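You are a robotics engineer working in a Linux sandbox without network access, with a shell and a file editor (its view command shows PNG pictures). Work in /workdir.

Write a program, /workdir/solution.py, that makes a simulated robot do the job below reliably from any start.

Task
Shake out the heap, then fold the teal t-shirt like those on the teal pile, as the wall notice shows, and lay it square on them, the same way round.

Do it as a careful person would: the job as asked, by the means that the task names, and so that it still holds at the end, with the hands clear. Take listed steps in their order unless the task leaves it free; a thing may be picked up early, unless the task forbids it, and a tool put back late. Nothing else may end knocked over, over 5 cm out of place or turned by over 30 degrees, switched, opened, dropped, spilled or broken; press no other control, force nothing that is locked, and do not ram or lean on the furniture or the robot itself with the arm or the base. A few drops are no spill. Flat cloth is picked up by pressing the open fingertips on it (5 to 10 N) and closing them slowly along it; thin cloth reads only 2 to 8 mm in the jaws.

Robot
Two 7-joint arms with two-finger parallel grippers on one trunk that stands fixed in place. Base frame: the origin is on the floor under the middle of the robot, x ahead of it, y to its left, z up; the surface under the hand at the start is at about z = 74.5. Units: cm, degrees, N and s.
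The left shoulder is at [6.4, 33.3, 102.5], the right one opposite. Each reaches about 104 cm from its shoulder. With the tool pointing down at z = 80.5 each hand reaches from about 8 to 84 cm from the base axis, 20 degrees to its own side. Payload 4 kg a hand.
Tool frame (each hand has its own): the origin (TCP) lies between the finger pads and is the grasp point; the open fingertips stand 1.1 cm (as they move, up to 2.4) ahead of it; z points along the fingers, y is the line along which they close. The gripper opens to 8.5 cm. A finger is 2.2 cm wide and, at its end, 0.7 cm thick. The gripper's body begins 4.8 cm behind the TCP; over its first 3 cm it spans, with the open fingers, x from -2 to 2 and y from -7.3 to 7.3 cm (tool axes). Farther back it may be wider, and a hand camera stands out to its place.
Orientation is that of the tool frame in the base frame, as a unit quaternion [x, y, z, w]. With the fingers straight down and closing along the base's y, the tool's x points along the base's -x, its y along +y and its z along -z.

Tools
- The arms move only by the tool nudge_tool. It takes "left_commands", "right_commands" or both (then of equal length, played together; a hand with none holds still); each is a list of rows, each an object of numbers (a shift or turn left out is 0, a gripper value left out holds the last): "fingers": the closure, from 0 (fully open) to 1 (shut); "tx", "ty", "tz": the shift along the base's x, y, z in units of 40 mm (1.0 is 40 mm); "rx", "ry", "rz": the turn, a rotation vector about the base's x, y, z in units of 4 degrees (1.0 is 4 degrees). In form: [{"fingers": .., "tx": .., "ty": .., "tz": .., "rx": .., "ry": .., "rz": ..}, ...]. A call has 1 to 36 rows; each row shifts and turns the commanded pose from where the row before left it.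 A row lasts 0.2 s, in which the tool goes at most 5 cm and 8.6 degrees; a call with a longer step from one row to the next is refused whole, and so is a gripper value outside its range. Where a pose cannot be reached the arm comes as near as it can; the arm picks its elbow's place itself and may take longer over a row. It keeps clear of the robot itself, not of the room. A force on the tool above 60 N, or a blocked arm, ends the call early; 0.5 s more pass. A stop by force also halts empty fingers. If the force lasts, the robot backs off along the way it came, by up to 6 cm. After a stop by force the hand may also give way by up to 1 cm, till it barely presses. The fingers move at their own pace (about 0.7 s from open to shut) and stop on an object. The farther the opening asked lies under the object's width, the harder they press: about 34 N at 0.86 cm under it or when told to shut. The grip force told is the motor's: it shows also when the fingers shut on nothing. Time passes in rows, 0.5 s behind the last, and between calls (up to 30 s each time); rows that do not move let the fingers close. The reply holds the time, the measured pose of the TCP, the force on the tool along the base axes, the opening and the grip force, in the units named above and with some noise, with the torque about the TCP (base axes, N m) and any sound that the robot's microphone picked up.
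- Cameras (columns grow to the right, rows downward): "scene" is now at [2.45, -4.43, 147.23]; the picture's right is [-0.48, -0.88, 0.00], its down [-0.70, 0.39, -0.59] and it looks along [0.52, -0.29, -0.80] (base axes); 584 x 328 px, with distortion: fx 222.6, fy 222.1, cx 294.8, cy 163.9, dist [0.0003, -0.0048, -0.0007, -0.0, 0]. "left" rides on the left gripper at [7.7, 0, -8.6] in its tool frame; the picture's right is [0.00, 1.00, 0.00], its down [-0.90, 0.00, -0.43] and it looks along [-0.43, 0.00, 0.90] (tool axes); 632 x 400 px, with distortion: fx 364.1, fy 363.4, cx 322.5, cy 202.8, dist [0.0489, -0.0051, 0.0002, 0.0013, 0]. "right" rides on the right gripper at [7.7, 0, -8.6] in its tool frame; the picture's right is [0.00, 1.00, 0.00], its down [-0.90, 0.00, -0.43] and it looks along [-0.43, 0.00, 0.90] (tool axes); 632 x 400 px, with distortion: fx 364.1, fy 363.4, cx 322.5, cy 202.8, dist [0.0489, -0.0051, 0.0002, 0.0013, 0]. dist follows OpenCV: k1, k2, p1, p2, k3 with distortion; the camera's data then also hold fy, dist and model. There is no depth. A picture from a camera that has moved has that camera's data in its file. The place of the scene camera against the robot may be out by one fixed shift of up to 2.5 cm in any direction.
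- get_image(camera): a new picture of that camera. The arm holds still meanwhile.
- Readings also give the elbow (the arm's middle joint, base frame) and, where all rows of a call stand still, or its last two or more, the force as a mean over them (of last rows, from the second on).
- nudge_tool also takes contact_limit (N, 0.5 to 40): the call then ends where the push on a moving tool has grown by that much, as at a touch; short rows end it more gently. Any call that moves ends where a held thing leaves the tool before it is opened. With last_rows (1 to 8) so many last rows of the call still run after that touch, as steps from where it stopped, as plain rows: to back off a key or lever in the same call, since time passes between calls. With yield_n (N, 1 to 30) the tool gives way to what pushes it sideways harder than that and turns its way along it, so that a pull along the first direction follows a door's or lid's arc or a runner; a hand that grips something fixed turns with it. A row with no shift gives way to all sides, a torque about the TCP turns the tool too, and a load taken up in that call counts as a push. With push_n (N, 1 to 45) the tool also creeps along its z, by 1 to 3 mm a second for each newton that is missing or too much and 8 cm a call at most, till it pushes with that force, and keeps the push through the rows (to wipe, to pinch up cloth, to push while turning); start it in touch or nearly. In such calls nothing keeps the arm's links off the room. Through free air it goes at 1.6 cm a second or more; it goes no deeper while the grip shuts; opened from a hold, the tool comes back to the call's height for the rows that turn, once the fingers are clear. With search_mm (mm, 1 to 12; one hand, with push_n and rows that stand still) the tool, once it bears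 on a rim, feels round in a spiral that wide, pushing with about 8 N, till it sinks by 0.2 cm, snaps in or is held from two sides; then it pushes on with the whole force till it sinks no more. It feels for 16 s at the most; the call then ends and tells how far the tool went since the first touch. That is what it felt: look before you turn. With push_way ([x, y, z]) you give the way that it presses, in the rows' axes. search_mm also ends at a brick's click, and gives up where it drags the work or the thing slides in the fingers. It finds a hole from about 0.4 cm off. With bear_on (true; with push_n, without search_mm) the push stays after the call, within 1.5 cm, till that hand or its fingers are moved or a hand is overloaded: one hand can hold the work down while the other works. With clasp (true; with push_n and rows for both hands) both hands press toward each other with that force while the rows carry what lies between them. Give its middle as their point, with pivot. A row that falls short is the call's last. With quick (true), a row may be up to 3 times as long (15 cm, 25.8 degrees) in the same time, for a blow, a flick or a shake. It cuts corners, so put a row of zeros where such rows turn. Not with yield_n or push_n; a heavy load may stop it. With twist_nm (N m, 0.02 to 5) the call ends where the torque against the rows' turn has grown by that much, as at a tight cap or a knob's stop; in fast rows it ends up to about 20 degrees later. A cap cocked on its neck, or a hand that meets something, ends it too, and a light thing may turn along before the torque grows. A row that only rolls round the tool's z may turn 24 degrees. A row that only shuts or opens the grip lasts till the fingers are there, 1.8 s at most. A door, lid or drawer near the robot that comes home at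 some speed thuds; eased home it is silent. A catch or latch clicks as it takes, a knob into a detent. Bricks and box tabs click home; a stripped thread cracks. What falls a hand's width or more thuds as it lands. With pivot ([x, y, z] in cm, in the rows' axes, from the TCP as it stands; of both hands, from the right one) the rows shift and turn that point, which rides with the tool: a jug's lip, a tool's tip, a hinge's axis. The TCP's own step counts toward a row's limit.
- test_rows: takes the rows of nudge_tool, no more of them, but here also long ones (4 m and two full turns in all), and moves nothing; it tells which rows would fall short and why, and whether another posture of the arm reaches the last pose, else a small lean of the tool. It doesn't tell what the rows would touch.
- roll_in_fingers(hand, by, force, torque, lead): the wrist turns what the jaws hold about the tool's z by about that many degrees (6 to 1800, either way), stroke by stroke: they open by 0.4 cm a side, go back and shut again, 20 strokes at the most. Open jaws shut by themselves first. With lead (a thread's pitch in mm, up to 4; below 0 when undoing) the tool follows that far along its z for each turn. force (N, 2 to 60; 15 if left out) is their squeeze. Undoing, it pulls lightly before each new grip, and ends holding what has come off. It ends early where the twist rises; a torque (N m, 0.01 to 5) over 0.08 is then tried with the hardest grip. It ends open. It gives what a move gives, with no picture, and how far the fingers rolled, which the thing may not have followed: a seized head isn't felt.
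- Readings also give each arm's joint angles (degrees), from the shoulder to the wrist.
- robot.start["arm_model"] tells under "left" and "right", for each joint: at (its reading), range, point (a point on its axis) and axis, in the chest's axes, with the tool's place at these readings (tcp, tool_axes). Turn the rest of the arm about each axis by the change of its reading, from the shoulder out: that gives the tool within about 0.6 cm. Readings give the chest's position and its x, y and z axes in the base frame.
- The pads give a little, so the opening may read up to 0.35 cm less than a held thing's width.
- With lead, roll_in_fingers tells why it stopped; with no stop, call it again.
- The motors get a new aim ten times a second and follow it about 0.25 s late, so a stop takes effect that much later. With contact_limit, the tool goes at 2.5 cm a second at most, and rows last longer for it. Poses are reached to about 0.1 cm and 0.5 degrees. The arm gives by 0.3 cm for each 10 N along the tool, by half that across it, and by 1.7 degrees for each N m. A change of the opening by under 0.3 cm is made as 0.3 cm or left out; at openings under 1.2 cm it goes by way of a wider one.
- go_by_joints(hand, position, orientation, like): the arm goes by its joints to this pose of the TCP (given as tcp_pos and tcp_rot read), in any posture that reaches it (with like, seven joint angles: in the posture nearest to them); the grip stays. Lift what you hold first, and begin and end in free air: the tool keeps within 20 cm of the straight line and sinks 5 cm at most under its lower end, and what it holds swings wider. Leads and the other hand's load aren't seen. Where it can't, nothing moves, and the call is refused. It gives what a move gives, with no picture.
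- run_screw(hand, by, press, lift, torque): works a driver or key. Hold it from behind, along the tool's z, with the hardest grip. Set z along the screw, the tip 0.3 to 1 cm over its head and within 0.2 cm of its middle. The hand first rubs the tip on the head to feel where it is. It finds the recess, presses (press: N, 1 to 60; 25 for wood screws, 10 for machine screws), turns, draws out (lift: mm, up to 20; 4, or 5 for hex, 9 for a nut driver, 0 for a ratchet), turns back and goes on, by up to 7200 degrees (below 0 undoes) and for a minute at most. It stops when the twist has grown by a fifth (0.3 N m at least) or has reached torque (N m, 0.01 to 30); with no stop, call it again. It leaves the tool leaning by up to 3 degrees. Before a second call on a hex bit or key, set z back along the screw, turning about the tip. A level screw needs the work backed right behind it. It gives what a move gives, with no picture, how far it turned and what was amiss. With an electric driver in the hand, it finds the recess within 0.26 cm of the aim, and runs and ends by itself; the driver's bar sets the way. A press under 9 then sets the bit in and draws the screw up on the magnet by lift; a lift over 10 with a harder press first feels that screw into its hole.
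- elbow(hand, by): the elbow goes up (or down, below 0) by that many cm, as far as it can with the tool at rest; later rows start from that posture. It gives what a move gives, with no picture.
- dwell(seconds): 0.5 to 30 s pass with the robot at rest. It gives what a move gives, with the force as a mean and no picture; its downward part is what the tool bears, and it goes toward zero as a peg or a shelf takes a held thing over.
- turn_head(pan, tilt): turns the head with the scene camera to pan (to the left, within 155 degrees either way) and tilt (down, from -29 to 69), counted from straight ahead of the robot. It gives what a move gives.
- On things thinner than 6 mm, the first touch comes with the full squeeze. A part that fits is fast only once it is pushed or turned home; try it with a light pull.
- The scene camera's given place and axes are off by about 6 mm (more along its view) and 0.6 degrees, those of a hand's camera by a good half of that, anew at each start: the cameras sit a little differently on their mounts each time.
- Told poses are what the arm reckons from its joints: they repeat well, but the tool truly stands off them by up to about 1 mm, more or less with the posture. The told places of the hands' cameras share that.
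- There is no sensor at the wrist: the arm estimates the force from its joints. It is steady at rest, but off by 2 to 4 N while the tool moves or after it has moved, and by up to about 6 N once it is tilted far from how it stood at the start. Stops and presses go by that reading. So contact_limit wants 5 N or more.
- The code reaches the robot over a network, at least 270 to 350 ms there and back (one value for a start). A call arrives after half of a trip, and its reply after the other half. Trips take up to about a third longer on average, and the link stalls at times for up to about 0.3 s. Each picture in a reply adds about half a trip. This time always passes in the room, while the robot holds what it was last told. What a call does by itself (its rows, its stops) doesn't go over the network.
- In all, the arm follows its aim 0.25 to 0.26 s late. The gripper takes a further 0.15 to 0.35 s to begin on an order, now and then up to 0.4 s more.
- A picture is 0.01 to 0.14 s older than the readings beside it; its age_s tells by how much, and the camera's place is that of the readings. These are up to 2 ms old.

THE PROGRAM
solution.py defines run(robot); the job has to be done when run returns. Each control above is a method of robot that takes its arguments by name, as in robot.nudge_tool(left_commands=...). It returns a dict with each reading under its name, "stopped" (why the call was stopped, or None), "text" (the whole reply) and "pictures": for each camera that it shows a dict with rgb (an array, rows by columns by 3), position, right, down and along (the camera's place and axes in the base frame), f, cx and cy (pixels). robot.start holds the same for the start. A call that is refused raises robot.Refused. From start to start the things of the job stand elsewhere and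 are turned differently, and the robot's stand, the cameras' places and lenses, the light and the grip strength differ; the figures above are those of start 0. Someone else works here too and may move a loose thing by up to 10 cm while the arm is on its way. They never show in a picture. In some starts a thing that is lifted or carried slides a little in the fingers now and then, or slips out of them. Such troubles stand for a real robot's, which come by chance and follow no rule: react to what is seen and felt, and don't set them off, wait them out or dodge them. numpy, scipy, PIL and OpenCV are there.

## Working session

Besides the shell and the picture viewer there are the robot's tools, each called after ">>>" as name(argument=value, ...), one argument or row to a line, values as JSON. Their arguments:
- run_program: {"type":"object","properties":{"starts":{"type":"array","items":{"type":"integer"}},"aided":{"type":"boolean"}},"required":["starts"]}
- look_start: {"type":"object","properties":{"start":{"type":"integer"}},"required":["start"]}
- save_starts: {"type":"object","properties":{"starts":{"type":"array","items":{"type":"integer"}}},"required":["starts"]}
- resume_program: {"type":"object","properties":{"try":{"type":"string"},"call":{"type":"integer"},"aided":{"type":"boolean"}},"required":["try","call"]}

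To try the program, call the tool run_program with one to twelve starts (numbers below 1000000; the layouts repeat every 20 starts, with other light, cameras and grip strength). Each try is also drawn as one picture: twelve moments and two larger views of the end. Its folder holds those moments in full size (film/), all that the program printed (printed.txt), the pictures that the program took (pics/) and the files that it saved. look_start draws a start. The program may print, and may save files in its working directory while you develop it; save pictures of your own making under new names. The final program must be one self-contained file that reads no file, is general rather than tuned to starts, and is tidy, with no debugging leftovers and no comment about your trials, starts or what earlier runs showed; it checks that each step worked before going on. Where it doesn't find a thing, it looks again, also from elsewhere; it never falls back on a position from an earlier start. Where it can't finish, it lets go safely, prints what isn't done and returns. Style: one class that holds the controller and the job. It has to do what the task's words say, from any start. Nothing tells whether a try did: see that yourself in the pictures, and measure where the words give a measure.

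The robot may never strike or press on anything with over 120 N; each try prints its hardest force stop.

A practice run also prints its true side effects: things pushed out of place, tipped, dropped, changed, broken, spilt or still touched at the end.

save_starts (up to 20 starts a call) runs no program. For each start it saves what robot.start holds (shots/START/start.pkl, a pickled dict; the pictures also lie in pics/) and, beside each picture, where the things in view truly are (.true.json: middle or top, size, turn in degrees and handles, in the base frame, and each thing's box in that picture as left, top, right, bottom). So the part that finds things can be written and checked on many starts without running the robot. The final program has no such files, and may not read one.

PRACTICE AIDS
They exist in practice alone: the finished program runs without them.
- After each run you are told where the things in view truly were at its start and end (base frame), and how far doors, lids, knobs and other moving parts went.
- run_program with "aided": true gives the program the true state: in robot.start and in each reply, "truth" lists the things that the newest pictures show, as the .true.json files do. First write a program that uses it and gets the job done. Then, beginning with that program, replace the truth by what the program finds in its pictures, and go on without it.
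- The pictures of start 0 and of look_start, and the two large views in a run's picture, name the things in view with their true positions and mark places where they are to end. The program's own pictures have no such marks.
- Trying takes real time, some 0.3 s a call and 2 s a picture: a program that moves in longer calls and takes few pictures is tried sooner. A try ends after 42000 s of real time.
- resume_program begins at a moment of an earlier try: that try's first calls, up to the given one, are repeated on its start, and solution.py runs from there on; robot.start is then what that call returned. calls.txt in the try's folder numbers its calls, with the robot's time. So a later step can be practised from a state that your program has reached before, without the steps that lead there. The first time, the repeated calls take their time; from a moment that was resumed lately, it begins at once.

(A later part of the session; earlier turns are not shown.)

```bash
cd /workdir/dev; cat src/e_pile.py src/f_stack.py src/g_job.py src/z_run.py; cat build.sh; cat x31.py; cat hooks.py
```

```text
    # ------------------------------------------------------------ the pile

    def view_pile(self, near):
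        """The patch of the pile, with whatever lies on it; or None."""
        return patch(self.look(near, PILE_TOP + (.3 if self.stacked else -.6)), near, least=300)

    def find_pile(self, near):
        """Look at the pile from right above it, and note its frame and its outline."""
        shape = self.pile_shape if self.stacked else outline(HALF * [(-1, .75), (-1, -1), (1, -1), (1, .75)])
        for _ in range(4):
            cloth = self.view_pile(near)
            if cloth is None:
                near = np.array([(near[0] + 30) % 90, 78.])
                continue
            frame, share = fit(cloth, shape, [np.r_[at, turn] for at in (cloth.points.mean(0), near)
                                              for turn in range(-30, 31, 15)])
            if share > .5 and np.linalg.norm(frame[:2] - near) < 9:
                self.pile, self.pile_shape = frame, outline(within(frame, cloth.rim))
                return frame
            near = frame[:2]
        raise RuntimeError("the pile is not in view")

    def push_pile(self, goal):
        """Slide the pile along one arc to a frame, with both open fingertips against a long side."""
        start = self.pile
        turn, chord = goal[2] - start[2], goal[:2] - start[:2]
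        way = within(np.r_[0, 0, start[2] + turn / 2], chord)
        side = -np.sign(way[0])
        offset = np.clip((side * WIDTH / 2 * way[1] - 300 * np.radians(turn)) / way[0], -11, 11)
        frames = [np.r_[start[:2] + share * place([0, 0, turn * (share - 1) / 2], chord), start[2] + turn * share]
                  for share in np.linspace(0, 1, 7)]

        def against(frame, clear):
            at = place(frame, [side * (WIDTH / 2 + 1.1 + clear), offset])
            return stance(R, at, frame[2] + 90, OPEN, .35, pitch=0 if side > 0 else 25, heading=0, firm=True)

        ready = against(start, 3.5)
        self.go({R: [shifted(ready, up=16), shifted(ready, up=4.5)]}, gaps={R: OPEN})
        self.play()
        self.go({R: ready})
        self.play(contact_limit=15)
        if self.poses[R][2] > ready[2] + 1.5:           # the fingers came down on something
            return self.find_pile(start[:2])
        self.go({R: against(start, -1)}, step=1.2)
        self.go({R: [against(frame, 0) for frame in frames[1:]]}, step=3)
        self.go({R: against(goal, 3.5)}, step=2)
        self.play()
        return self.find_pile(goal[:2])

    def move_pile(self, goal, tolerance):
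        """Push the pile until it lies near a frame: within `tolerance` across, along and in turn."""
        for _ in range(6):
            miss = np.r_[within(goal, self.pile[:2]), self.pile[2] - goal[2]]
            if np.all(np.abs(miss) < tolerance):
                return
            if abs(miss[0]) < max(1.5 * abs(miss[1]), abs(miss[2]) / 3):     # too near to steer: take a new run
                self.push_pile(np.r_[place(self.pile, [12 if goal[0] < 40 else -12, 0]), self.pile[2]])
            elif abs(miss[0]) > 30 and self.stacked:
                turn = (self.pile[2] + 2 * bearing(goal - self.pile) + goal[2]) / 4
                self.push_pile(np.r_[(self.pile + goal)[:2] / 2, turn])
            else:
                self.push_pile(goal)
        raise RuntimeError("the pile did not go where it was pushed")

    # ------------------------------------------------------------ turning over onto the pile

    def find_package(self, near):
        """Look at the folded shirt from above: its frame and size."""
        frame, size = box(self.shirt_in(self.look(near, 1.0), near))
        if abs(size[0] - WIDTH) > 4.5 or abs(size[1] - LENGTH) > 4.5:
            raise RuntimeError("the folded shirt is not the size of those on the pile")
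        return frame, size

    def slide(self, start, goal, marks, height):
        """Slide the folded shirt from one frame to another, with fingertips pressed on these marks."""
        closing = {L: bearing(start[:2] - SHOULDER[L][:2]) - 95, R: start[2]}
        starts, ends = ({hand: stance(hand, place(frame, mark), closing[hand], 2, height, pitch=18)
                         for hand, mark in marks.items()} for frame in (start, goal))
        self.go({hand: [shifted(p, up=10), shifted(p, up=3)] for hand, p in starts.items()}, gaps={L: 2, R: 2})
        self.go(starts, step=1.5)
        self.play()
        self.bear(starts, 8)
        self.go({hand: shifted(p, up=self.poses[hand][2] - starts[hand][2]) for hand, p in ends.items()}, step=3)
        self.creep({L: 2, R: 2}, 1, up=.01)
        self.go({hand: shifted(p, up=8) for hand, p in ends.items()})

    def slide_package(self):
        """Draw the folded shirt to the left, to make room for the pile."""
        frame, size = self.find_package(np.array([LAID[0], 66]))
        self.slide(frame, PACKAGE, {L: (5, 4.5) - size / 2, R: (6.5, 24) - size / 2}, .6)

    def fetch_pile(self):
        """Slide the pile up beside the folded shirt, where both hands reach it."""
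        frame, size = self.package = self.find_package(PACKAGE[:2])
        self.home = self.find_pile(self.pile[:2])
        for room, tolerance in ((10, (5, 3, 10)), (2.3, (1, 2, 5))):
            self.move_pile(np.r_[place(frame, [(size[0] + WIDTH) / 2 + room, -1.7]), frame[2] + 5], tolerance)

    def turn_over(self):
        """Take the left edge with both hands and roll the shirt over, low, onto the pile.

        The hands turn with the cloth, as far as the arms allow, so that its halves keep together.
        """
        frame, size = self.package
        cloth = self.shirt_in(self.look(frame[:2], 1.0), frame[:2])
        grips, ends = {}, {}
        for hand, inside, inward, bite, gap, lean, beyond in (
                (L, 8 - size / 2, frame[2] + 45, 1.7, 4.3, dict(scoop=22, pitch=10), (-2.3, .9)),
                (R, (0, 24 - size[1] / 2), frame[2], 2.35, 5.5, dict(scoop=18, pitch=25), (1.6, .9))):
            edge = edge_along(cloth, place(frame, inside), inward + 180, 22)
            if edge is None:
                raise RuntimeError("the folded shirt's edge is not in view")
            at = edge + bite * unit(inward)
            grips[hand] = dict(lean, at=at, closing=inward, gap=gap, heading=inward + 90, firm=True)
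            ends[hand] = place(self.pile, within(frame, at + (gap / 2 - 2.75) * unit(inward)) * [-1, 1] + beyond)
        self.pinch(grips, force=9, rise=1.5)
        self.stacked = True
        way, near, far = self.pile[2] - 5, self.poses[L], self.poses[R]
        paths = {L: [], R: []}
        for share, height, turned in (.1, 6.3, 12), (.27, 9.7, 36), (.6, 10.5, 64), (.82, 10.5, 80), (1, 6, 80):
            over = Rotation.from_rotvec(np.r_[unit(way + 90), 0] * turned, degrees=True).as_matrix()
            tips = np.r_[far[:2] + share * (ends[R] - far[:2]), height]
            paths[R].append(pose_from(tips, over @ attitude(far), far[5]))
            paths[L].append(np.r_[near[:2] + share * (ends[L] - near[:2]), height,
                                  near[3:5] + share * ((22, 24) - near[3:5]), near[5] - 50 * share ** .8])
        self.go(paths, step=4)
        self.creep({L: 2.2, R: 2.2}, 4, .15 * unit(way), .02)
        self.go({L: shifted(self.poses[L], 3.5 * unit(way - 22)), R: shifted(self.poses[R], 4.5 * unit(way))}, step=2)
        self.go({hand: shifted(self.poses[hand], up=7) for hand in paths})

    def view_stack(self):
        cloth = self.view_pile(self.pile[:2])
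        if cloth is None or cloth.printed < 50:
            raise RuntimeError("the shirt does not lie face up on the pile")
        return cloth

    def square_up(self):
        """Slide the shirt on the pile until their edges agree."""
        for _ in range(2):
            both, _ = fit(self.view_stack(), self.pile_shape, self.pile, scales=(5,) * 5)
            frame = self.pile + 1.8 * (both - self.pile)        # only the edges that overhang show in the outline
            corners = HALF * [(-1, -1), (1, -1), (1, 1), (-1, 1)]
            if not 1.6 < np.abs(within(self.pile, place(frame, corners)) - corners).max() < 8:
                return
            lead = {y: within(frame, place(self.pile, [0, y]))[0] for y in (-13, 6)}
            marks = {L: (np.clip(5 * lead[-13], -7, 3), -13), R: (np.clip(5 * lead[6], -7, 7), 6)}
            self.slide(frame, self.pile, marks, PILE_TOP + .6)

    def pat(self, spots, gap):
        """Press the fingertips on the stack at these places in the pile's frame."""
        for spot in spots:
            down = stance(R, place(self.pile, spot), self.pile[2], gap, PILE_TOP + .45)
            self.go({R: shifted(down, up=6)}, gaps={R: gap})
            self.go({R: down}, step=2.1)
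            self.creep({R: gap}, 1, up=.01)
            self.go({R: shifted(down, up=6)}, step=3.1)
        self.play()

    def survey_stack(self):
        """Look at the stack from three places: its patch and its relief."""
        cloth = self.view_stack()
        self.pile_shape = outline(within(self.pile, cloth.rim))
        pictures = [self.picture(R)]
        for way, up in ((10, -3), -10), ((-20, 0), 0):
            self.go({R: shifted(self.poses[R], way, up)})
            self.play()
            pictures.append(self.picture(R))
        return (cloth, *relief(pictures, self.pile))

    def smooth_stack(self):
        """Pat the shirt flat, and see that it lies square on the pile with its print in the middle."""
        self.pat([(0, 7), *((x, y) for x in (-8.8, 8.5) for y in (12, 6.5, 1, -4.5, -10, -15))], gap=5)
        cloth, places, heights = self.survey_stack()
        for _ in range(2):
            spots = humps(places, heights)
            if spots:
                self.pat(spots, gap=2.5)
                cloth, places, heights = self.survey_stack()
        inner = np.all(np.abs(places) < HALF - 3, axis=-1) & (places[..., 1] < 6)
        faults = {"it overhangs the pile": (np.abs(self.pile_shape[0]) - HALF).max() > 2.7,
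                  "it leaves part of the pile bare": np.mean(heights[inner] > .3) < .88,
                  "its collar is off the middle": abs(within(self.pile, cloth.ink).mean(0)[0]) > 3.5,
                  "part of it stands up": np.percentile(heights, 99) - np.median(heights) > 2.3}
        if any(faults.values()):
            raise RuntimeError(", ".join(fault for fault, found in faults.items() if found))

    def return_pile(self):
        """Slide the pile back to where it stood."""
        if self.home is not None:
            self.move_pile(self.home, (2, 2.5, 10))
            self.home = None

    # ------------------------------------------------------------ the job

    def let_go(self, hands=(L, R)):
        """Open these hands and lift them clear."""
        self.creep({hand: np.clip(self.gap(hand), 4.5, OPEN) for hand in hands}, 5)
        self.go({hand: shifted(self.poses[hand], up=max(0, 12 - self.poses[hand][2])) for hand in hands})
        if L in hands:
            self.go({L: self.aside()})
        self.play(closing=hands)

    def lay_aside(self):
        """Draw out on the table what a hand still holds, and note where a sleeve is to be expected."""
        if self.stacked:
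            return
        if self.holds(R):
            self.let_go([L])
            self.go({R: [shifted(self.poses[R], up=max(0, 30 - self.poses[R][2])),
                         pose((-30, 96), 58, 125, 72), pose((-32, 62), 6, 110, 20)]})
            self.end = np.array([-32, 62])
        elif self.holds(L):
            self.let_go([R])
            self.go({R: pose((40, 72), 45, 70, 20)})
            self.go({L: [pose((-5, 60), 58, 75, 58), pose((-42, 58), 6, 100, 20)]})
            self.end = np.array([35, 64])
        self.play()

    def clear_pile(self):
        """Take the shirt off the pile again, if it lies there: by an end that trails, or by the nape."""
        if not self.stacked:
            return
        cloth = patch(self.look(self.pile[:2] - (8, 0), 2), self.pile[:2], least=300)
        if cloth is None:
            raise RuntimeError("the pile is not in view")
        beyond = (np.abs(within(self.pile, cloth.rim)) - HALF).max(1) * (cloth.rim[:, 1] > NEAR_EDGE + 2)
        if beyond.max() > 8:
            tip = cloth.rim[np.argmax(beyond)]
            grip = dict(at=tip - 3 * unit(outward(cloth, tip)), closing=outward(cloth, tip) + 90, gap=6, height=.4)
        else:
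            grip = dict(at=place(self.pile, [0, 14]), closing=self.pile[2], gap=4.5, height=PILE_TOP + .2)
        self.pinch({R: grip})
        self.stacked = False
        self.lay_aside()
        self.let_go()

    def attempt(self, *steps):
        """Take these steps in turn. Returns what went wrong, with the hands free, or None."""
        try:
            for step in steps:
                step()
            return None
        except (RuntimeError, ValueError, self.robot.Refused) as error:
            trouble = f"{step.__name__.replace('_', ' ')}: {error}"
        for remedy in (self.lay_aside, self.let_go, self.let_go):
            self.rows = []
            for hand in (L, R):
                self.resync(hand)
            try:
                remedy()
            except (RuntimeError, self.robot.Refused):
                continue
            if remedy == self.let_go:
                break
        return trouble

    def locate_pile(self):
        self.find_pile(np.array([60, 77.]) if self.pile is None else self.pile[:2])

    def work(self):
        """Do the job, beginning anew from the heap where a step goes wrong."""
        for _ in range(ATTEMPTS):
            trouble = self.attempt(
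                self.clear_pile, self.locate_pile, self.return_pile,
                self.hang_and_shake, self.spread_by_the_ends, self.lay_by_a_side,
                self.fold_sides, self.fold_hem,
                self.slide_package, self.fetch_pile, self.turn_over, self.square_up, self.smooth_stack)
            if trouble is None:
                break
            print(f"A step went wrong ({trouble}).")
            if self.reading["t"] > PATIENCE:
                break
        if trouble:
            print("Not done: the shirt does not lie neatly folded on the pile.")
        if self.attempt(self.return_pile) and self.attempt(self.locate_pile, self.return_pile):
            print("Not done: the pile is not back in its place.")


def run(robot):
    ShirtFolder(robot).work()
#!/bin/sh
# build.sh [experiment]: solution.py = src/* (+ hooks + experiment)
cd /workdir/dev
if [ -n "$1" ]; then cat src/[a-y]*_*.py hooks.py $1.py > ../solution.py; else cat src/*.py > ../solution.py; fi
def job(c):
    if DRY: globals()['relief']=lambda P,f,r=relief:(lambda pl,H:(pl,2+1.6*np.exp(-((pl-(6,-4))**2).sum(-1)/9)))(*r(P,f))
    c.work()
def run(robot): dev(robot,job)


# ---- dev hooks
import json, os, sys, time
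np.set_printoptions(precision=1, suppress=True, linewidth=190)
DRY = bool(os.environ.get('DRY'))
def start_no():
    try: return int(os.getcwd().split('start')[-1])
    except Exception: return int(os.environ.get('START', 0))
def tt(p): return (np.asarray(p, float) - ORIGIN) @ AXES.T
class Spy:
    def __init__(s, r):
        s.r = r; s.start = r.start; s.Refused = r.Refused; s.t0 = time.time(); s.out = sys.stdout if DRY else open('log.txt', 'w'); s.n = 0; s.last = r.start; s.slabs = None; s.shirt = None; s.prev = ''; s.limit = None
        s.log('begin', time.strftime('%H:%M:%S'))
    def log(s, *a): s.out.write(' '.join(map(str, a)) + '\n'); s.out.flush()
    def who(s):
        f = sys._getframe(2); o = []
        while f:
            if f.f_code.co_name not in ('play', 'view', 'run', 'dev', '<module>', 'f', 'work') and 'self' in f.f_locals and isinstance(f.f_locals['self'], ShirtFolder): o.append(f.f_code.co_name)
            f = f.f_back
        return '<'.join(o[:2])
    def nudge_tool(s, **k):
        if s.limit and time.time() > s.limit: raise KeyboardInterrupt
        r = s.last = s.r.nudge_tool(**k); s.n += 1; o = f"#{s.n}[{r['t']:.1f}|{time.time()-s.t0:.0f}] {s.who()}({len(k.get('left_commands') or k.get('right_commands'))})"
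        for h in (L, R):
            if h + '_commands' in k:
                p = tt(np.array(r[h+'_tcp_pos']) + 2.4 * Rotation.from_quat(r[h+'_tcp_rot']).as_matrix()[:, 2])
                o += f" {h[0].upper()}{p} F{(AXES@r[h+'_ft_force']).round().astype(int)} g{r[h+'_finger_gap']:.2f}" + (f" q{','.join(str(round(x)) for x in r[h+'_joint angles'])}" if DRY or r['stopped'] or len(k.get(h+'_commands')) > 9 else '')
        for l in r['text'].split('\n'):
            if l and not l.startswith(('t:', 'left_', 'right_', 'chest', 'head pan', 'stops so far', 'taken')) and 'allow a turn' not in l: o += '\n   ! ' + l[:200]
        s.log(o); return r
    def get_image(s, camera):
        r = s.r.get_image(camera=camera); s.n += 1; tr = r.get('truth'); o = ''; sl = []
        for t in (tr['things'] if isinstance(tr, dict) else tr or []):
            if 'own_corners' in t: s.shirt = t; o += f" shirt {tt(t['own_corners']).round(1).tolist()} neck {tt(t['neck'])} open {t['lies_open']} top {t['top_z']-74.5:.1f}"
            elif 'folded' in t['name']: sl.append(np.r_[tt(t['centre']), t['yaw'] + 135])
        if sl: s.slabs = sorted(sl, key=lambda x: -x[2]); o += ' pile ' + ' '.join(str(x[[0, 1, 3]]) for x in s.slabs)
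        s.log(f'#{s.n} pic {camera}' + (o if o != s.prev else '')); s.prev = o; return r
    def turn_head(s, **k): s.n += 1; s.last = s.r.turn_head(**k); return s.last
    def elbow(s, **k):
        s.n += 1; s.last = r = s.r.elbow(**k); s.log(f"#{s.n}[{r['t']:.1f}] elbow {k} q{np.round(r[k['hand']+'_joint angles'])} {r['stopped']}"); return r
    def go_by_joints(s, **k):
        s.n += 1; s.last = r = s.r.go_by_joints(**k); s.log(f"#{s.n}[{r['t']:.1f}] joints {k['hand']} like{np.round(k['like'])} q{np.round(r[k['hand']+'_joint angles'])} {r['stopped']}"); return r
    def dwell(s, **k): s.n += 1; s.last = s.r.dwell(**k); return s.last
def dev(robot, f, minutes=None):
    spy = Spy(robot); c = ShirtFolder(spy); c.log = spy.log; g = globals(); g['print'] = spy.log
    if minutes: spy.limit = time.time() + 60 * minutes
    for name in ('fit', 'box', 'fold_line'):
        def wrap(fn=g[name], name=name):
            def w(*a, **k):
                r = fn(*a, **k); spy.log('  ', name, sys._getframe(1).f_code.co_name, r[0], np.round(r[1], 2).tolist()); return r
            return w
        g[name] = wrap()
    try: f(c)
    except RuntimeError as e: spy.log('ERROR', e)
    except KeyboardInterrupt: spy.log('LATE')
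    finally: json.dump({k: np.asarray(v).tolist() for k, v in spy.last.items() if 'joint angles' in k or 'gap' in k}, open('end.json', 'w'))
```

```bash
cd /workdir/runs; for k in 64 65 66 67 68 69 70 71 72 73 74 75; do echo "== $k"; cat 031_start$k/printed.txt; tail -1 031_start$k/calls.txt; done; ls 031_start70; cat /workdir/dev/x30.py; cat /workdir/dev/sub.py; nproc
```

```text
== 64
A step went wrong (smooth stack: a place is out of reach).
A step went wrong (fold sides: the cloth slipped out of the fingers).
A step went wrong (fold sides: the shirt does not come to lie flat).
Not done: the shirt does not lie neatly folded on the pile.
209 652.0 s nudge_tool
== 65
A step went wrong (smooth stack: its collar is off the middle).
A step went wrong (spread by the ends: the shirt was not held by an end).
A step went wrong (lay by a side: no sleeve lies free beside the corner that is held).
A step went wrong (fold sides: a place is out of reach).
A step went wrong (fold sides: the shirt does not lie open).
Not done: the shirt does not lie neatly folded on the pile.
241 713.2 s nudge_tool
== 66
107 320.1 s get_image
== 67
A step went wrong (fold sides: the cloth slipped out of the fingers).
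A step went wrong (spread by the ends: the shirt was not held by an end).
A step went wrong (lay by a side: no sleeve lies free beside the corner that is held).
A step went wrong (lay by a side: no sleeve lies free beside the corner that is held).
A step went wrong (fold sides: the shirt does not lie open).
A step went wrong (lay by a side: the cloth slipped out of the fingers).
A step went wrong (spread by the ends: the shirt was not held by an end).
A step went wrong (lay by a side: no sleeve lies free beside the corner that is held).
Not done: the shirt does not lie neatly folded on the pile.
215 670.2 s nudge_tool
== 68
121 354.9 s get_image
== 69
A step went wrong (turn over: the folded shirt's edge is not in view).
A step went wrong (fold hem: the sides are not folded in neatly).
285 870.4 s get_image
== 70
A step went wrong (smooth stack: a place is out of reach).
A step went wrong (clear pile: a place is out of reach).
A step went wrong (clear pile: a place is out of reach).
A step went wrong (clear pile: a place is out of reach).
A step went wrong (clear pile: a place is out of reach).
A step went wrong (clear pile: a place is out of reach).
A step went wrong (clear pile: a place is out of reach).
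A step went wrong (clear pile: a place is out of reach).
A step went wrong (clear pile: a place is out of reach).
A step went wrong (clear pile: a place is out of reach).
A step went wrong (clear pile: a place is out of reach).
A step went wrong (clear pile: a place is out of reach).
Not done: the shirt does not lie neatly folded on the pile.
Not done: the pile is not back in its place.
136 368.3 s nudge_tool
== 71
A step went wrong (smooth stack: a place is out of reach).
A step went wrong (spread by the ends: the shirt was not held by an end).
A step went wrong (lay by a side: no sleeve lies free beside the corner that is held).
A step went wrong (lay by a side: no sleeve lies free beside the corner that is held).
A step went wrong (lay by a side: no sleeve lies free beside the corner that is held).
325 999.9 s get_image
== 72
A step went wrong (spread by the ends: the shirt was not held by an end).
A step went wrong (lay by a side: no sleeve lies free beside the corner that is held).
A step went wrong (lay by a side: no sleeve lies free beside the corner that is held).
A step went wrong (lay by a side: no sleeve lies free beside the corner that is held).
A step went wrong (lay by a side: no sleeve lies free beside the corner that is held).
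A step went wrong (lay by a side: no sleeve lies free beside the corner that is held).
A step went wrong (smooth stack: its collar is off the middle).
Not done: the shirt does not lie neatly folded on the pile.
309 929.6 s get_image
== 73
A step went wrong (fold sides: the cloth slipped out of the fingers).
A step went wrong (hang and shake: the shirt is not on the table).
A step went wrong (hang and shake: the shirt is not on the table).
A step went wrong (hang and shake: the shirt is not on the table).
A step went wrong (hang and shake: the shirt is not on the table).
A step went wrong (hang and shake: the shirt is not on the table).
A step went wrong (hang and shake: the shirt is not on the table).
A step went wrong (hang and shake: the shirt is not on the table).
A step went wrong (hang and shake: the shirt is not on the table).
A step went wrong (hang and shake: the shirt is not on the table).
A step went wrong (hang and shake: the shirt is not on the table).
A step went wrong (hang and shake: the shirt is not on the table).
Not done: the shirt does not lie neatly folded on the pile.
176 412.1 s nudge_tool
== 74
100 315.8 s get_image
== 75
A step went wrong (turn over: the folded shirt's edge is not in view).
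A step went wrong (smooth stack: a place is out of reach).
A step went wrong (lay by a side: no sleeve lies free beside the corner that is held).
Not done: the shirt does not lie neatly folded on the pile.
228 667.8 s nudge_tool
calls.txt
film
film.png
pics
printed.txt
solution.py
k=start_no(); V={}
if k%4>=2: V.update(HEM_SHIFT=0,SWEEP=1.5)
if k%2==1: V.update(CORNER=(1.7,4.3))
globals().update(V)
LAST={}
def peek(c):
    pinch,rel,check=c.pinch,relief,c.check_stack
    def r2(P,f):
        pl,H=rel(P,f); LAST.update(pl=pl,H=H); inner=np.all(np.abs(pl)<HALF-2.5,axis=-1)&(pl[...,1]<6)
        c.log(f'   relief med {np.median(H):.1f} p99 {np.percentile(H,99):.1f} cover {(H[inner]>.5).mean():.2f} over {(np.abs(c.pile_shape[0])-HALF).max():.1f} pile',f); return pl,H
    globals()['relief']=r2
    def p(grips,**k):
        c.log('   grips',[(h[0],np.round(g['at'],1).tolist(),stance(h,**g)[3:].round().tolist()) for h,g in grips.items()]); pinch(grips,**k)
        if c.step=='turn_over': c.robot.get_image(camera=L); c.robot.get_image(camera=R)
    c.pinch=p
    def judged(tag):
        c.log('==',tag); sh=c.pile_shape; LAST.clear()
        try: check(); c.log('   PASS')
        except RuntimeError as e: c.log('   FAIL',e)
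        return sh
    su=c.square_up
    def square_up(): c.pile_shape=judged('landed'); c.log('== squaring'); su()
    def check_stack():
        judged('squared')
        if LAST:
            pl,H=LAST['pl'],ndimage.gaussian_filter(LAST['H'],4)*np.all(np.abs(LAST['pl'])<HALF-1.5,axis=-1)
            if H.max()-np.median(H)>1.1:
                at=pl.reshape(-1,2)[H.argmax()]; c.log('== pat',at); q=stance(R,place(c.pile,at),c.pile[2]+90,3,PILE_TOP+.7)
                c.go({R:[shifted(q,up=10),shifted(q,up=4)]},gaps={R:3}); c.go({R:q},step=1.5); c.play(); c.bear([R],12); c.go({R:shifted(q,up=8)}); judged('patted')
        if k%3==0 and not hasattr(c,'once'): c.once=1; raise RuntimeError('forced')
    c.square_up,c.check_stack=square_up,check_stack
    for s in 'clear_pile return_pile let_go lay_aside hang_and_shake spread_by_the_ends lay_by_a_side lay_to_the_right find_side fold_left_side fold_right_side find_strip fold_hem slide_package fetch_pile turn_over square_up check_stack'.split():
        def w(*a,f=getattr(c,s),s=s):
            c.log('==',s); c.step=s; r=f(*a)
            if s=='find_side': c.log('   side',r.side,'flat',r.flat,'printed',round(r.cloth.printed),'slack',round(r.slack,1))
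            if s=='find_strip': c.log('== hem_up')
            return r
        w.__name__=s; setattr(c,s,w)
def job(c):
    c.log(V); peek(c); c.robot.turn_head(pan=-38,tilt=42); c.work()
def run(robot): dev(robot,job,minutes=180)
def sub(f,a,b):
    f='/workdir/dev/'+f; s=open(f).read(); assert s.count(a)==1,(f,a,s.count(a)); open(f,'w').write(s.replace(a,b))
A,B,C,D1,D2,E_,F,G=('src/'+n for n in 'a_base.py b_ctl.py c_grip.py d1_open.py d2_fold.py e_pile.py f_stack.py g_job.py'.split())
2
```

```bash
cd /workdir/dev; cat dry2.py; cat script.py; cat u1.py; cat u3.py
```

```text
"""dry2.py START [end.json]: kinematic run of solution.py with drawn pictures"""
import sys,os,json,importlib.util
sys.path.insert(0,'/workdir/dev'); os.environ['DRY']='1'; os.environ['START']=sys.argv[1]
from mock import *
import cv2
sp=importlib.util.spec_from_file_location('sol','/workdir/solution.py'); x=importlib.util.module_from_spec(sp); sp.loader.exec_module(x)
class M(Mock):
    things={}
    def nudge_tool(s,**k):
        r=Mock.nudge_tool(s,**k); r['text']+=f"clear {s.clear} j6 {np.round(s.j6)} dq {s.dq:.0f}"*bool(s.clear[0]<14 or s.j6[0]<9 or s.dq>22 or s.j6[1]>112); return r
    def rep(s):
        r=Mock.rep(s)
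        for h in s.arm:
            c,Rm,_,_=s.arm[h].fk(s.q[h]); z=c[2]-74.5+(2.4-x.fingertip_retreat(s.gap[h]))*Rm[2,2]-1.1*abs(Rm[2,0])-(s.gap[h]/2+.7)*abs(Rm[2,1]); r[h+'_ft_force']=np.array([0,0,max(0,-24*z)])
        return r
    def elbow(s,hand,by):
        c,Rm,_,_=s.arm[hand].fk(s.q[hand]); s.q[hand]=s.arm[hand].ik(c,Rm,s.q[hand],n=150,up=.5)[0]; s.t+=2; return s.rep()
    def get_image(s,camera):
        p=dict(s.start['pictures'][camera]); s.t+=.4
        if camera!='scene':
            c,Rm,_,_=s.arm[camera].fk(s.q[camera]); p.update(position=c+Rm@[7.7,0,-8.6],right=Rm@[0,1,0],down=Rm@[-.903,0,-.43],along=Rm@[-.43,0,.903])
        im=np.full(p['rgb'].shape,(150,160,158),np.uint8)
        for nm,(poly,z) in s.things.items():
            P=x.outline(np.r_[poly,poly[:1]])[0]; cv2.fillPoly(im,[(np.stack(x.project(p,np.c_[P,0*P[:,0]+z]),1).clip(-3e3,3e3)*8).astype(np.int32)],(200,190,120) if nm=='ink' else (40,110,115),shift=3)
        p['rgb']=im; return {'pictures':{camera:p}}
m=M(int(sys.argv[1]))
if len(sys.argv)>2:
    st=json.load(open(sys.argv[2]))
    for h in ('left','right'): m.q[h]=np.array(st[h+'_joint angles'],float); m.gap[h]=st[h+'_finger_gap']
    m.start={**m.start,**m.rep(),'pictures':m.start['pictures']}
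def slab(F,w=28.6,h=37.2): return x.place(F,np.array([(-1,-1),(1,-1),(1,1),(-1,1)])*[w/2,h/2])
half=np.array([x.HEM,x.PIT,x.CUFF,x.TIP,x.SLEEVE_TOP,x.SHOULDER_END,x.NECK]); SHIRT=np.r_[half,[(0,64.5)],half[::-1]*[-1,1]]
def after(name,f):
    if hasattr(x.ShirtFolder,name):
        o=getattr(x.ShirtFolder,name)
        def w(c,*a,**k): r=o(c,*a,**k); f(c,*a); return r
        w.__name__=name; setattr(x.ShirtFolder,name,w)
m.things['pile']=slab(eval(os.environ.get('PILE','(65.7,76.2,-4)'))),3.3
fp0=x.ShirtFolder.find_pile
def find_pile(self,near):
    f=sys._getframe(1)
    if f.f_code.co_name=='push_pile': m.things.update(pile=(slab(f.f_locals['goal']+eval(os.environ.get('ERR','0'))),3.3)); [m.things.pop(n,0) for n in ('shirt','ink') if self.stacked]
    return fp0(self,near)
x.ShirtFolder.find_pile=find_pile
if os.path.exists('/workdir/dev/script.py'): exec(open('/workdir/dev/script.py').read())
os.makedirs('/tmp/dry',exist_ok=True); os.chdir('/tmp/dry'); x.run(m)
src=open('/workdir/solution.py').read()
def put(P,z=.5): m.things['shirt']=(np.array(P,float),z)
A=int(sys.argv[1]) in (0,3,5,6,8,9,11,12,15,18,19)
blob=np.array([(-11,73)])+13*x.unit(np.arange(0,360,30)); tip=np.array((.3,63) if A else (-24,85.)); d=x.unit(x.bearing(tip-(-11,73))+90)
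hull=cv2.convexHull(blob.astype(np.float32))[:,0]
if len(sys.argv)<=2:
    put(hull,1); m.things['lobe']=(np.array([(-11,73)+4*d,tip+(tip-(-11,73))*.2+3*d,tip+(tip-(-11,73))*.2-3*d,(-11,73)-4*d]),1)
else: put(slab((-9.3,69,-6),30.5,35.2),1.)
def f(c): m.things.pop('lobe',None); put([(-36,62),(-20,56),(20,60),(28,64),(20,68),(-20,74)],1)
after('hang_and_shake',f)
def f(c):
    corner,tip=c.poses[x.L][:2],c.poses[x.R][:2]; turn=x.bearing(tip-corner)-x.bearing(np.add(x.TIP,x.HEM))
    F=np.r_[corner-x.place([0,0,turn],[2.5-x.HEM[0],3]),turn]; print('diag',F); put(x.place(F,SHIRT))
after('spread_by_the_ends',f)
after('lay_to_the_right',lambda c,*a:put(x.place([-3,51.5,-6],SHIRT)))
after('fold_left_side',lambda c,*a:put(x.place(x.LAID-[0,float(os.environ.get('DV',3)),0],np.c_[np.maximum(SHIRT[:,0],-12.5),SHIRT[:,1]])))
after('fold_right_side',lambda c,*a:put(x.place(x.LAID-[0,float(os.environ.get('DV',3)),0],np.c_[np.clip(SHIRT[:,0],-12.5,14.5),SHIRT[:,1]])))
after('fold_hem',lambda c:put(slab((-16.5,65.5,-1),28.4,37.3),1.))
view0=x.ShirtFolder.view
def view1(c,hand,*a):
    if sys._getframe(1).f_code.co_name=='fold_hem': put(np.maximum(m.things['shirt'][0]-(.5,31.5),(-99,47)),.8)
    return view0(c,hand,*a)
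x.ShirtFolder.view=view1
after('slide_package',lambda c:put(slab(x.PACKAGE,28.4,37.3),1.))
def f(c,*a):
    F=c.pile+eval(os.environ.get('OFF','(2,-1.5,4)')); m.things['shirt']=(slab(F,28.4,36),5); m.things['ink']=(slab(F,10,11),5)
after('turn_over',f)
def f(c,start,goal,*a):
    if c.stacked: m.things['shirt']=(slab(goal,28.4,36),5); m.things['ink']=(slab(goal,10,11),5)
after('slide',f)
def f(c,*a):
    if c.stacked: m.things.pop('shirt',0); m.things.pop('ink',0)
after('smooth_stack',f)
pin0=x.ShirtFolder.lay_aside
def la(c):
    if not c.stacked: m.things.pop('ink',0)
    return pin0(c)
la.__name__='lay_aside'; x.ShirtFolder.lay_aside=la
FAIL=os.environ.get('FAIL')
if FAIL:
    name,nth=FAIL.split(':'); cnt=[0]; nt=M.nudge_tool
    def bad(s,**k):
        r=nt(s,**k); f=sys._getframe(); names=[]
        while f: names.append(f.f_code.co_name); f=f.f_back
        if name in names:
            cnt[0]+=1
            if cnt[0]==int(nth): r['stopped']='test'; r['text']='stopped in row 3: test'
        return r
    M.nudge_tool=bad
    def heap(c,*a):
        if c.stacked: return
        m.things['shirt']=(hull+(-14,0),1); m.things['lobe']=(np.array([(-25,73)+4*d,tip+(tip-(-11,73))*.2+3*d-(14,0),tip+(tip-(-11,73))*.2-3*d-(14,0),(-25,73)-4*d]),1)
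    after('let_go',heap)
"""u1.py K[:t0[:t1]]...: top views of a run without a log; pictures a few seconds apart are merged"""
from v2 import *
RUN=os.environ.get('RUN','031')
def shots(k):
    r=f'{RUN}_start{k}'; fs=sorted(f for f in glob.glob(f'/workdir/runs/{r}/pics/*.png') if not os.path.basename(f).startswith('000'))
    C=[l.split() for l in open(f'/workdir/runs/{r}/calls.txt') if l[0].isdigit()]; C=[(int(c[0]),float(c[1])) for c in C if c[3]=='get_image']
    out=[]
    for (n,t),f in zip(C,fs):
        p=os.path.basename(f)[:-4]
        if out and n-out[-1].n<=2 and t-out[-1].t<5 and 'right' in p and 'right' in out[-1].pics[-1]: out[-1].pics.append(p); out[-1].n=n; out[-1].t=t
        else: out.append(types.SimpleNamespace(run=r,pics=[p],n=n,t=t))
    return out
def view(g,h=.4): return x.merged([x.top_view(pic(g.run,n),8.5,h) for n in g.pics])
if __name__=='__main__':
    ims=[]
    for a in sys.argv[1:]:
        k,t0,t1=(a.split(':')+['0','9999'][len(a.split(':'))-1:])
        for g in shots(k):
            if float(t0)<=g.t<=float(t1):
                if x.AXES[0]@(np.array(pic(g.run,g.pics[0])['position'])-x.ORIGIN)>40 and not os.environ.get('ALL'): continue
                ims.append(draw(view(g),eval(os.environ.get('BOX','(-52,44,40,121)')),[],sc=float(os.environ.get('SC',.9)),label=f'{k} #{g.n} {g.t:.0f}s'))
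    sheet(ims,int(os.environ.get('C',6))); print(len(ims))
from u1 import *
ims=[]
for a in sys.argv[1:]:
    k,t0,t1=a.split(':'); G=[g for g in shots(k) if float(t0)<=g.t<=float(t1) and x.AXES[0]@(np.array(pic(g.run,g.pics[0])['position'])-x.ORIGIN)<40]
    out=[]
    for g in G:
        if out and 'right' in g.pics[0] and 'right' in out[-1].pics[0] and g.t-out[-1].t<9: out[-1].pics+=g.pics; out[-1].t=g.t
        else: out.append(g)
    ims+=[draw(view(g),(-58,42,40,112),[],sc=.64,label=f'{k} #{g.n} {g.t:.0f}s',grid=False) for g in out]
sheet(ims,8); print(len(ims))
```

```bash
cd /workdir/runs; for d in 029_start* 030_start*; do echo "== $d"; grep -B1 -E "^#[0-9]+\[.*lay_to_the_right" $d/log.txt | grep -v "^==" | head -3 | cut -c1-200 | sed 's/ q[-0-9,]*//g'; grep -E "^#[0-9]+\[.*pinch<lay_by_a_side" $d/log.txt | tail -1 | cut -c1-150; done 2>/dev/null | head -120; for k in 66 67 73 74; do echo == $k; sed -n 14,32p 031_start$k/calls.txt | tr '\n' ';'; echo; done
```

```text
== 029_start40
#23[69.7|3481] pinch<lay_by_a_side(8) R[-8.2 84.   1.3] F[ 0 -1 -1] g0.43
== 029_start41
#21[64.8|3772] pinch<lay_by_a_side(8) R[-7.  80.3  1.3] F[0 0 0] g0.36
== 029_start42
#25[75.3|3562] pinch<lay_by_a_side(8) R[-5.3 80.8  1.3] F[-1  0 -2] g0.34
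== 029_start43
#24[74.4|3561] pinch<lay_by_a_side(8) R[-9.4 82.6  1.5] F[-1 -1  0] g0.68
== 029_start44
#24[73.5|3608] pinch<lay_by_a_side(8) R[-8.6 81.4  1.3] F[ 0  1 -1] g0.36
== 029_start45
#21[65.8|3317] pinch<lay_by_a_side(8) R[-7.5 84.   1.4] F[-2  0  0] g0.59
== 029_start46
#25[69.1|3792] pinch<lay_by_a_side(8) R[-8.9 82.5  1.3] F[ 0 -1  0] g0.61
== 029_start47
#24[74.3|3604] pinch<lay_by_a_side(8) R[-7.8 80.2  1.4] F[-1  0 -2] g0.40
== 029_start48
#21[62.3|3425] pinch<lay_by_a_side(8) R[-7.8 82.6  1.4] F[ 1 -1 -1] g0.52
== 029_start49
#23[71.0|3678] pinch<lay_by_a_side(8) R[-1.5 85.3  1.5] F[-1 -1 -1] g0.27
== 029_start50
#46[143.1|6861] pinch<lay_by_a_side(8) R[-16.8  75.2   1.4] F[1 0 1] g0.36
== 029_start51
#22[63.9|3360] pinch<lay_by_a_side(8) R[-4.5 85.4  1.3] F[ 2  1 -2] g0.45
== 030_start52
#25[71.6|3008] pinch<lay_by_a_side(8) R[-2.8 83.7  1.3] F[-3  2 -1] g0.53
== 030_start53
#23[68.9|2852] pinch<lay_by_a_side(8) R[-10.7  82.    1.4] F[2 1 0] g0.38
== 030_start54
#23[69.2|3008] pinch<lay_by_a_side(8) R[-19.7  71.6   1.3] F[ 0 -1 -1] g0.44
== 030_start55
#22[69.3|2995] pinch<lay_by_a_side(8) R[-4.9 84.2  1.3] F[ 2  1 -1] g0.61
== 030_start56
#96[304.4|8268] pinch<lay_by_a_side(8) R[ 3.2 84.7  1.3] F[-1  0 -1] g0.43
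== 030_start57
#24[72.7|3090] pinch<lay_by_a_side(8) R[-6.5 82.1  1.3] F[-1  0 -1] g0.36
== 030_start58
#24[72.7|2997] pinch<lay_by_a_side(8) R[-4.  85.1  1.4] F[-1  1  1] g0.48
== 030_start59
#24[68.7|3360] pinch<lay_by_a_side(8) R[-11.2  87.4   1.6] F[-1  2  0] g0.32
== 030_start60
#162[448.9|10856] pinch<lay_by_a_side(8) R[11.5 71.4  1.4] F[-1  1  0] g0.28
== 030_start61
#86[280.6|9406] pinch<lay_by_a_side(8) R[-12.6  82.5   1.4] F[ 0 -1  1] g0.35
== 030_start62
#23[71.8|2919] pinch<lay_by_a_side(8) R[-9.7 84.8  1.4] F[ 1  0 -1] g0.48
== 030_start63
#154[416.9|10389] pinch<lay_by_a_side(8) R[ 7.1 72.6  2.2] F[0 1 0] g0.36
== 66
14 38.4 s nudge_tool;15 44.2 s nudge_tool;16 44.5 s get_image;17 47.9 s nudge_tool;18 51.0 s nudge_tool;19 56.4 s nudge_tool;20 62.2 s nudge_tool;21 62.5 s get_image;22 66.4 s nudge_tool;23 68.8 s nudge_tool;24 72.0 s nudge_tool;25 79.7 s nudge_tool;26 87.1 s nudge_tool;27 87.4 s get_image;28 89.9 s nudge_tool;29 90.2 s get_image;30 93.1 s nudge_tool;31 93.4 s get_image;32 97.4 s nudge_tool;
== 67
14 43.5 s nudge_tool;15 46.9 s nudge_tool;16 53.3 s nudge_tool;17 58.7 s nudge_tool;18 59.0 s get_image;19 63.0 s nudge_tool;20 65.6 s nudge_tool;21 68.1 s nudge_tool;22 71.3 s nudge_tool;23 74.0 s nudge_tool;24 79.6 s nudge_tool;25 85.1 s nudge_tool;26 89.9 s nudge_tool;27 91.9 s nudge_tool;28 92.3 s get_image;29 94.1 s go_by_joints;30 99.0 s nudge_tool;31 99.3 s get_image;32 102.1 s go_by_joints;
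== 73
14 44.0 s nudge_tool;15 44.3 s get_image;16 47.8 s nudge_tool;17 51.1 s nudge_tool;18 56.8 s nudge_tool;19 62.8 s nudge_tool;20 63.1 s get_image;21 67.0 s nudge_tool;22 69.5 s nudge_tool;23 72.0 s nudge_tool;24 75.8 s nudge_tool;25 79.2 s nudge_tool;26 84.1 s nudge_tool;27 88.7 s nudge_tool;28 92.9 s nudge_tool;29 94.4 s nudge_tool;30 94.7 s get_image;31 97.2 s go_by_joints;32 100.9 s nudge_tool;
== 74
14 44.4 s nudge_tool;15 44.7 s get_image;16 48.2 s nudge_tool;17 50.9 s nudge_tool;18 56.2 s nudge_tool;19 61.6 s nudge_tool;20 62.0 s get_image;21 66.0 s nudge_tool;22 69.2 s nudge_tool;23 71.8 s nudge_tool;24 78.9 s nudge_tool;25 85.8 s nudge_tool;26 86.1 s get_image;27 88.6 s nudge_tool;28 89.0 s get_image;29 91.9 s nudge_tool;30 92.3 s get_image;31 94.2 s go_by_joints;32 98.0 s nudge_tool;
```

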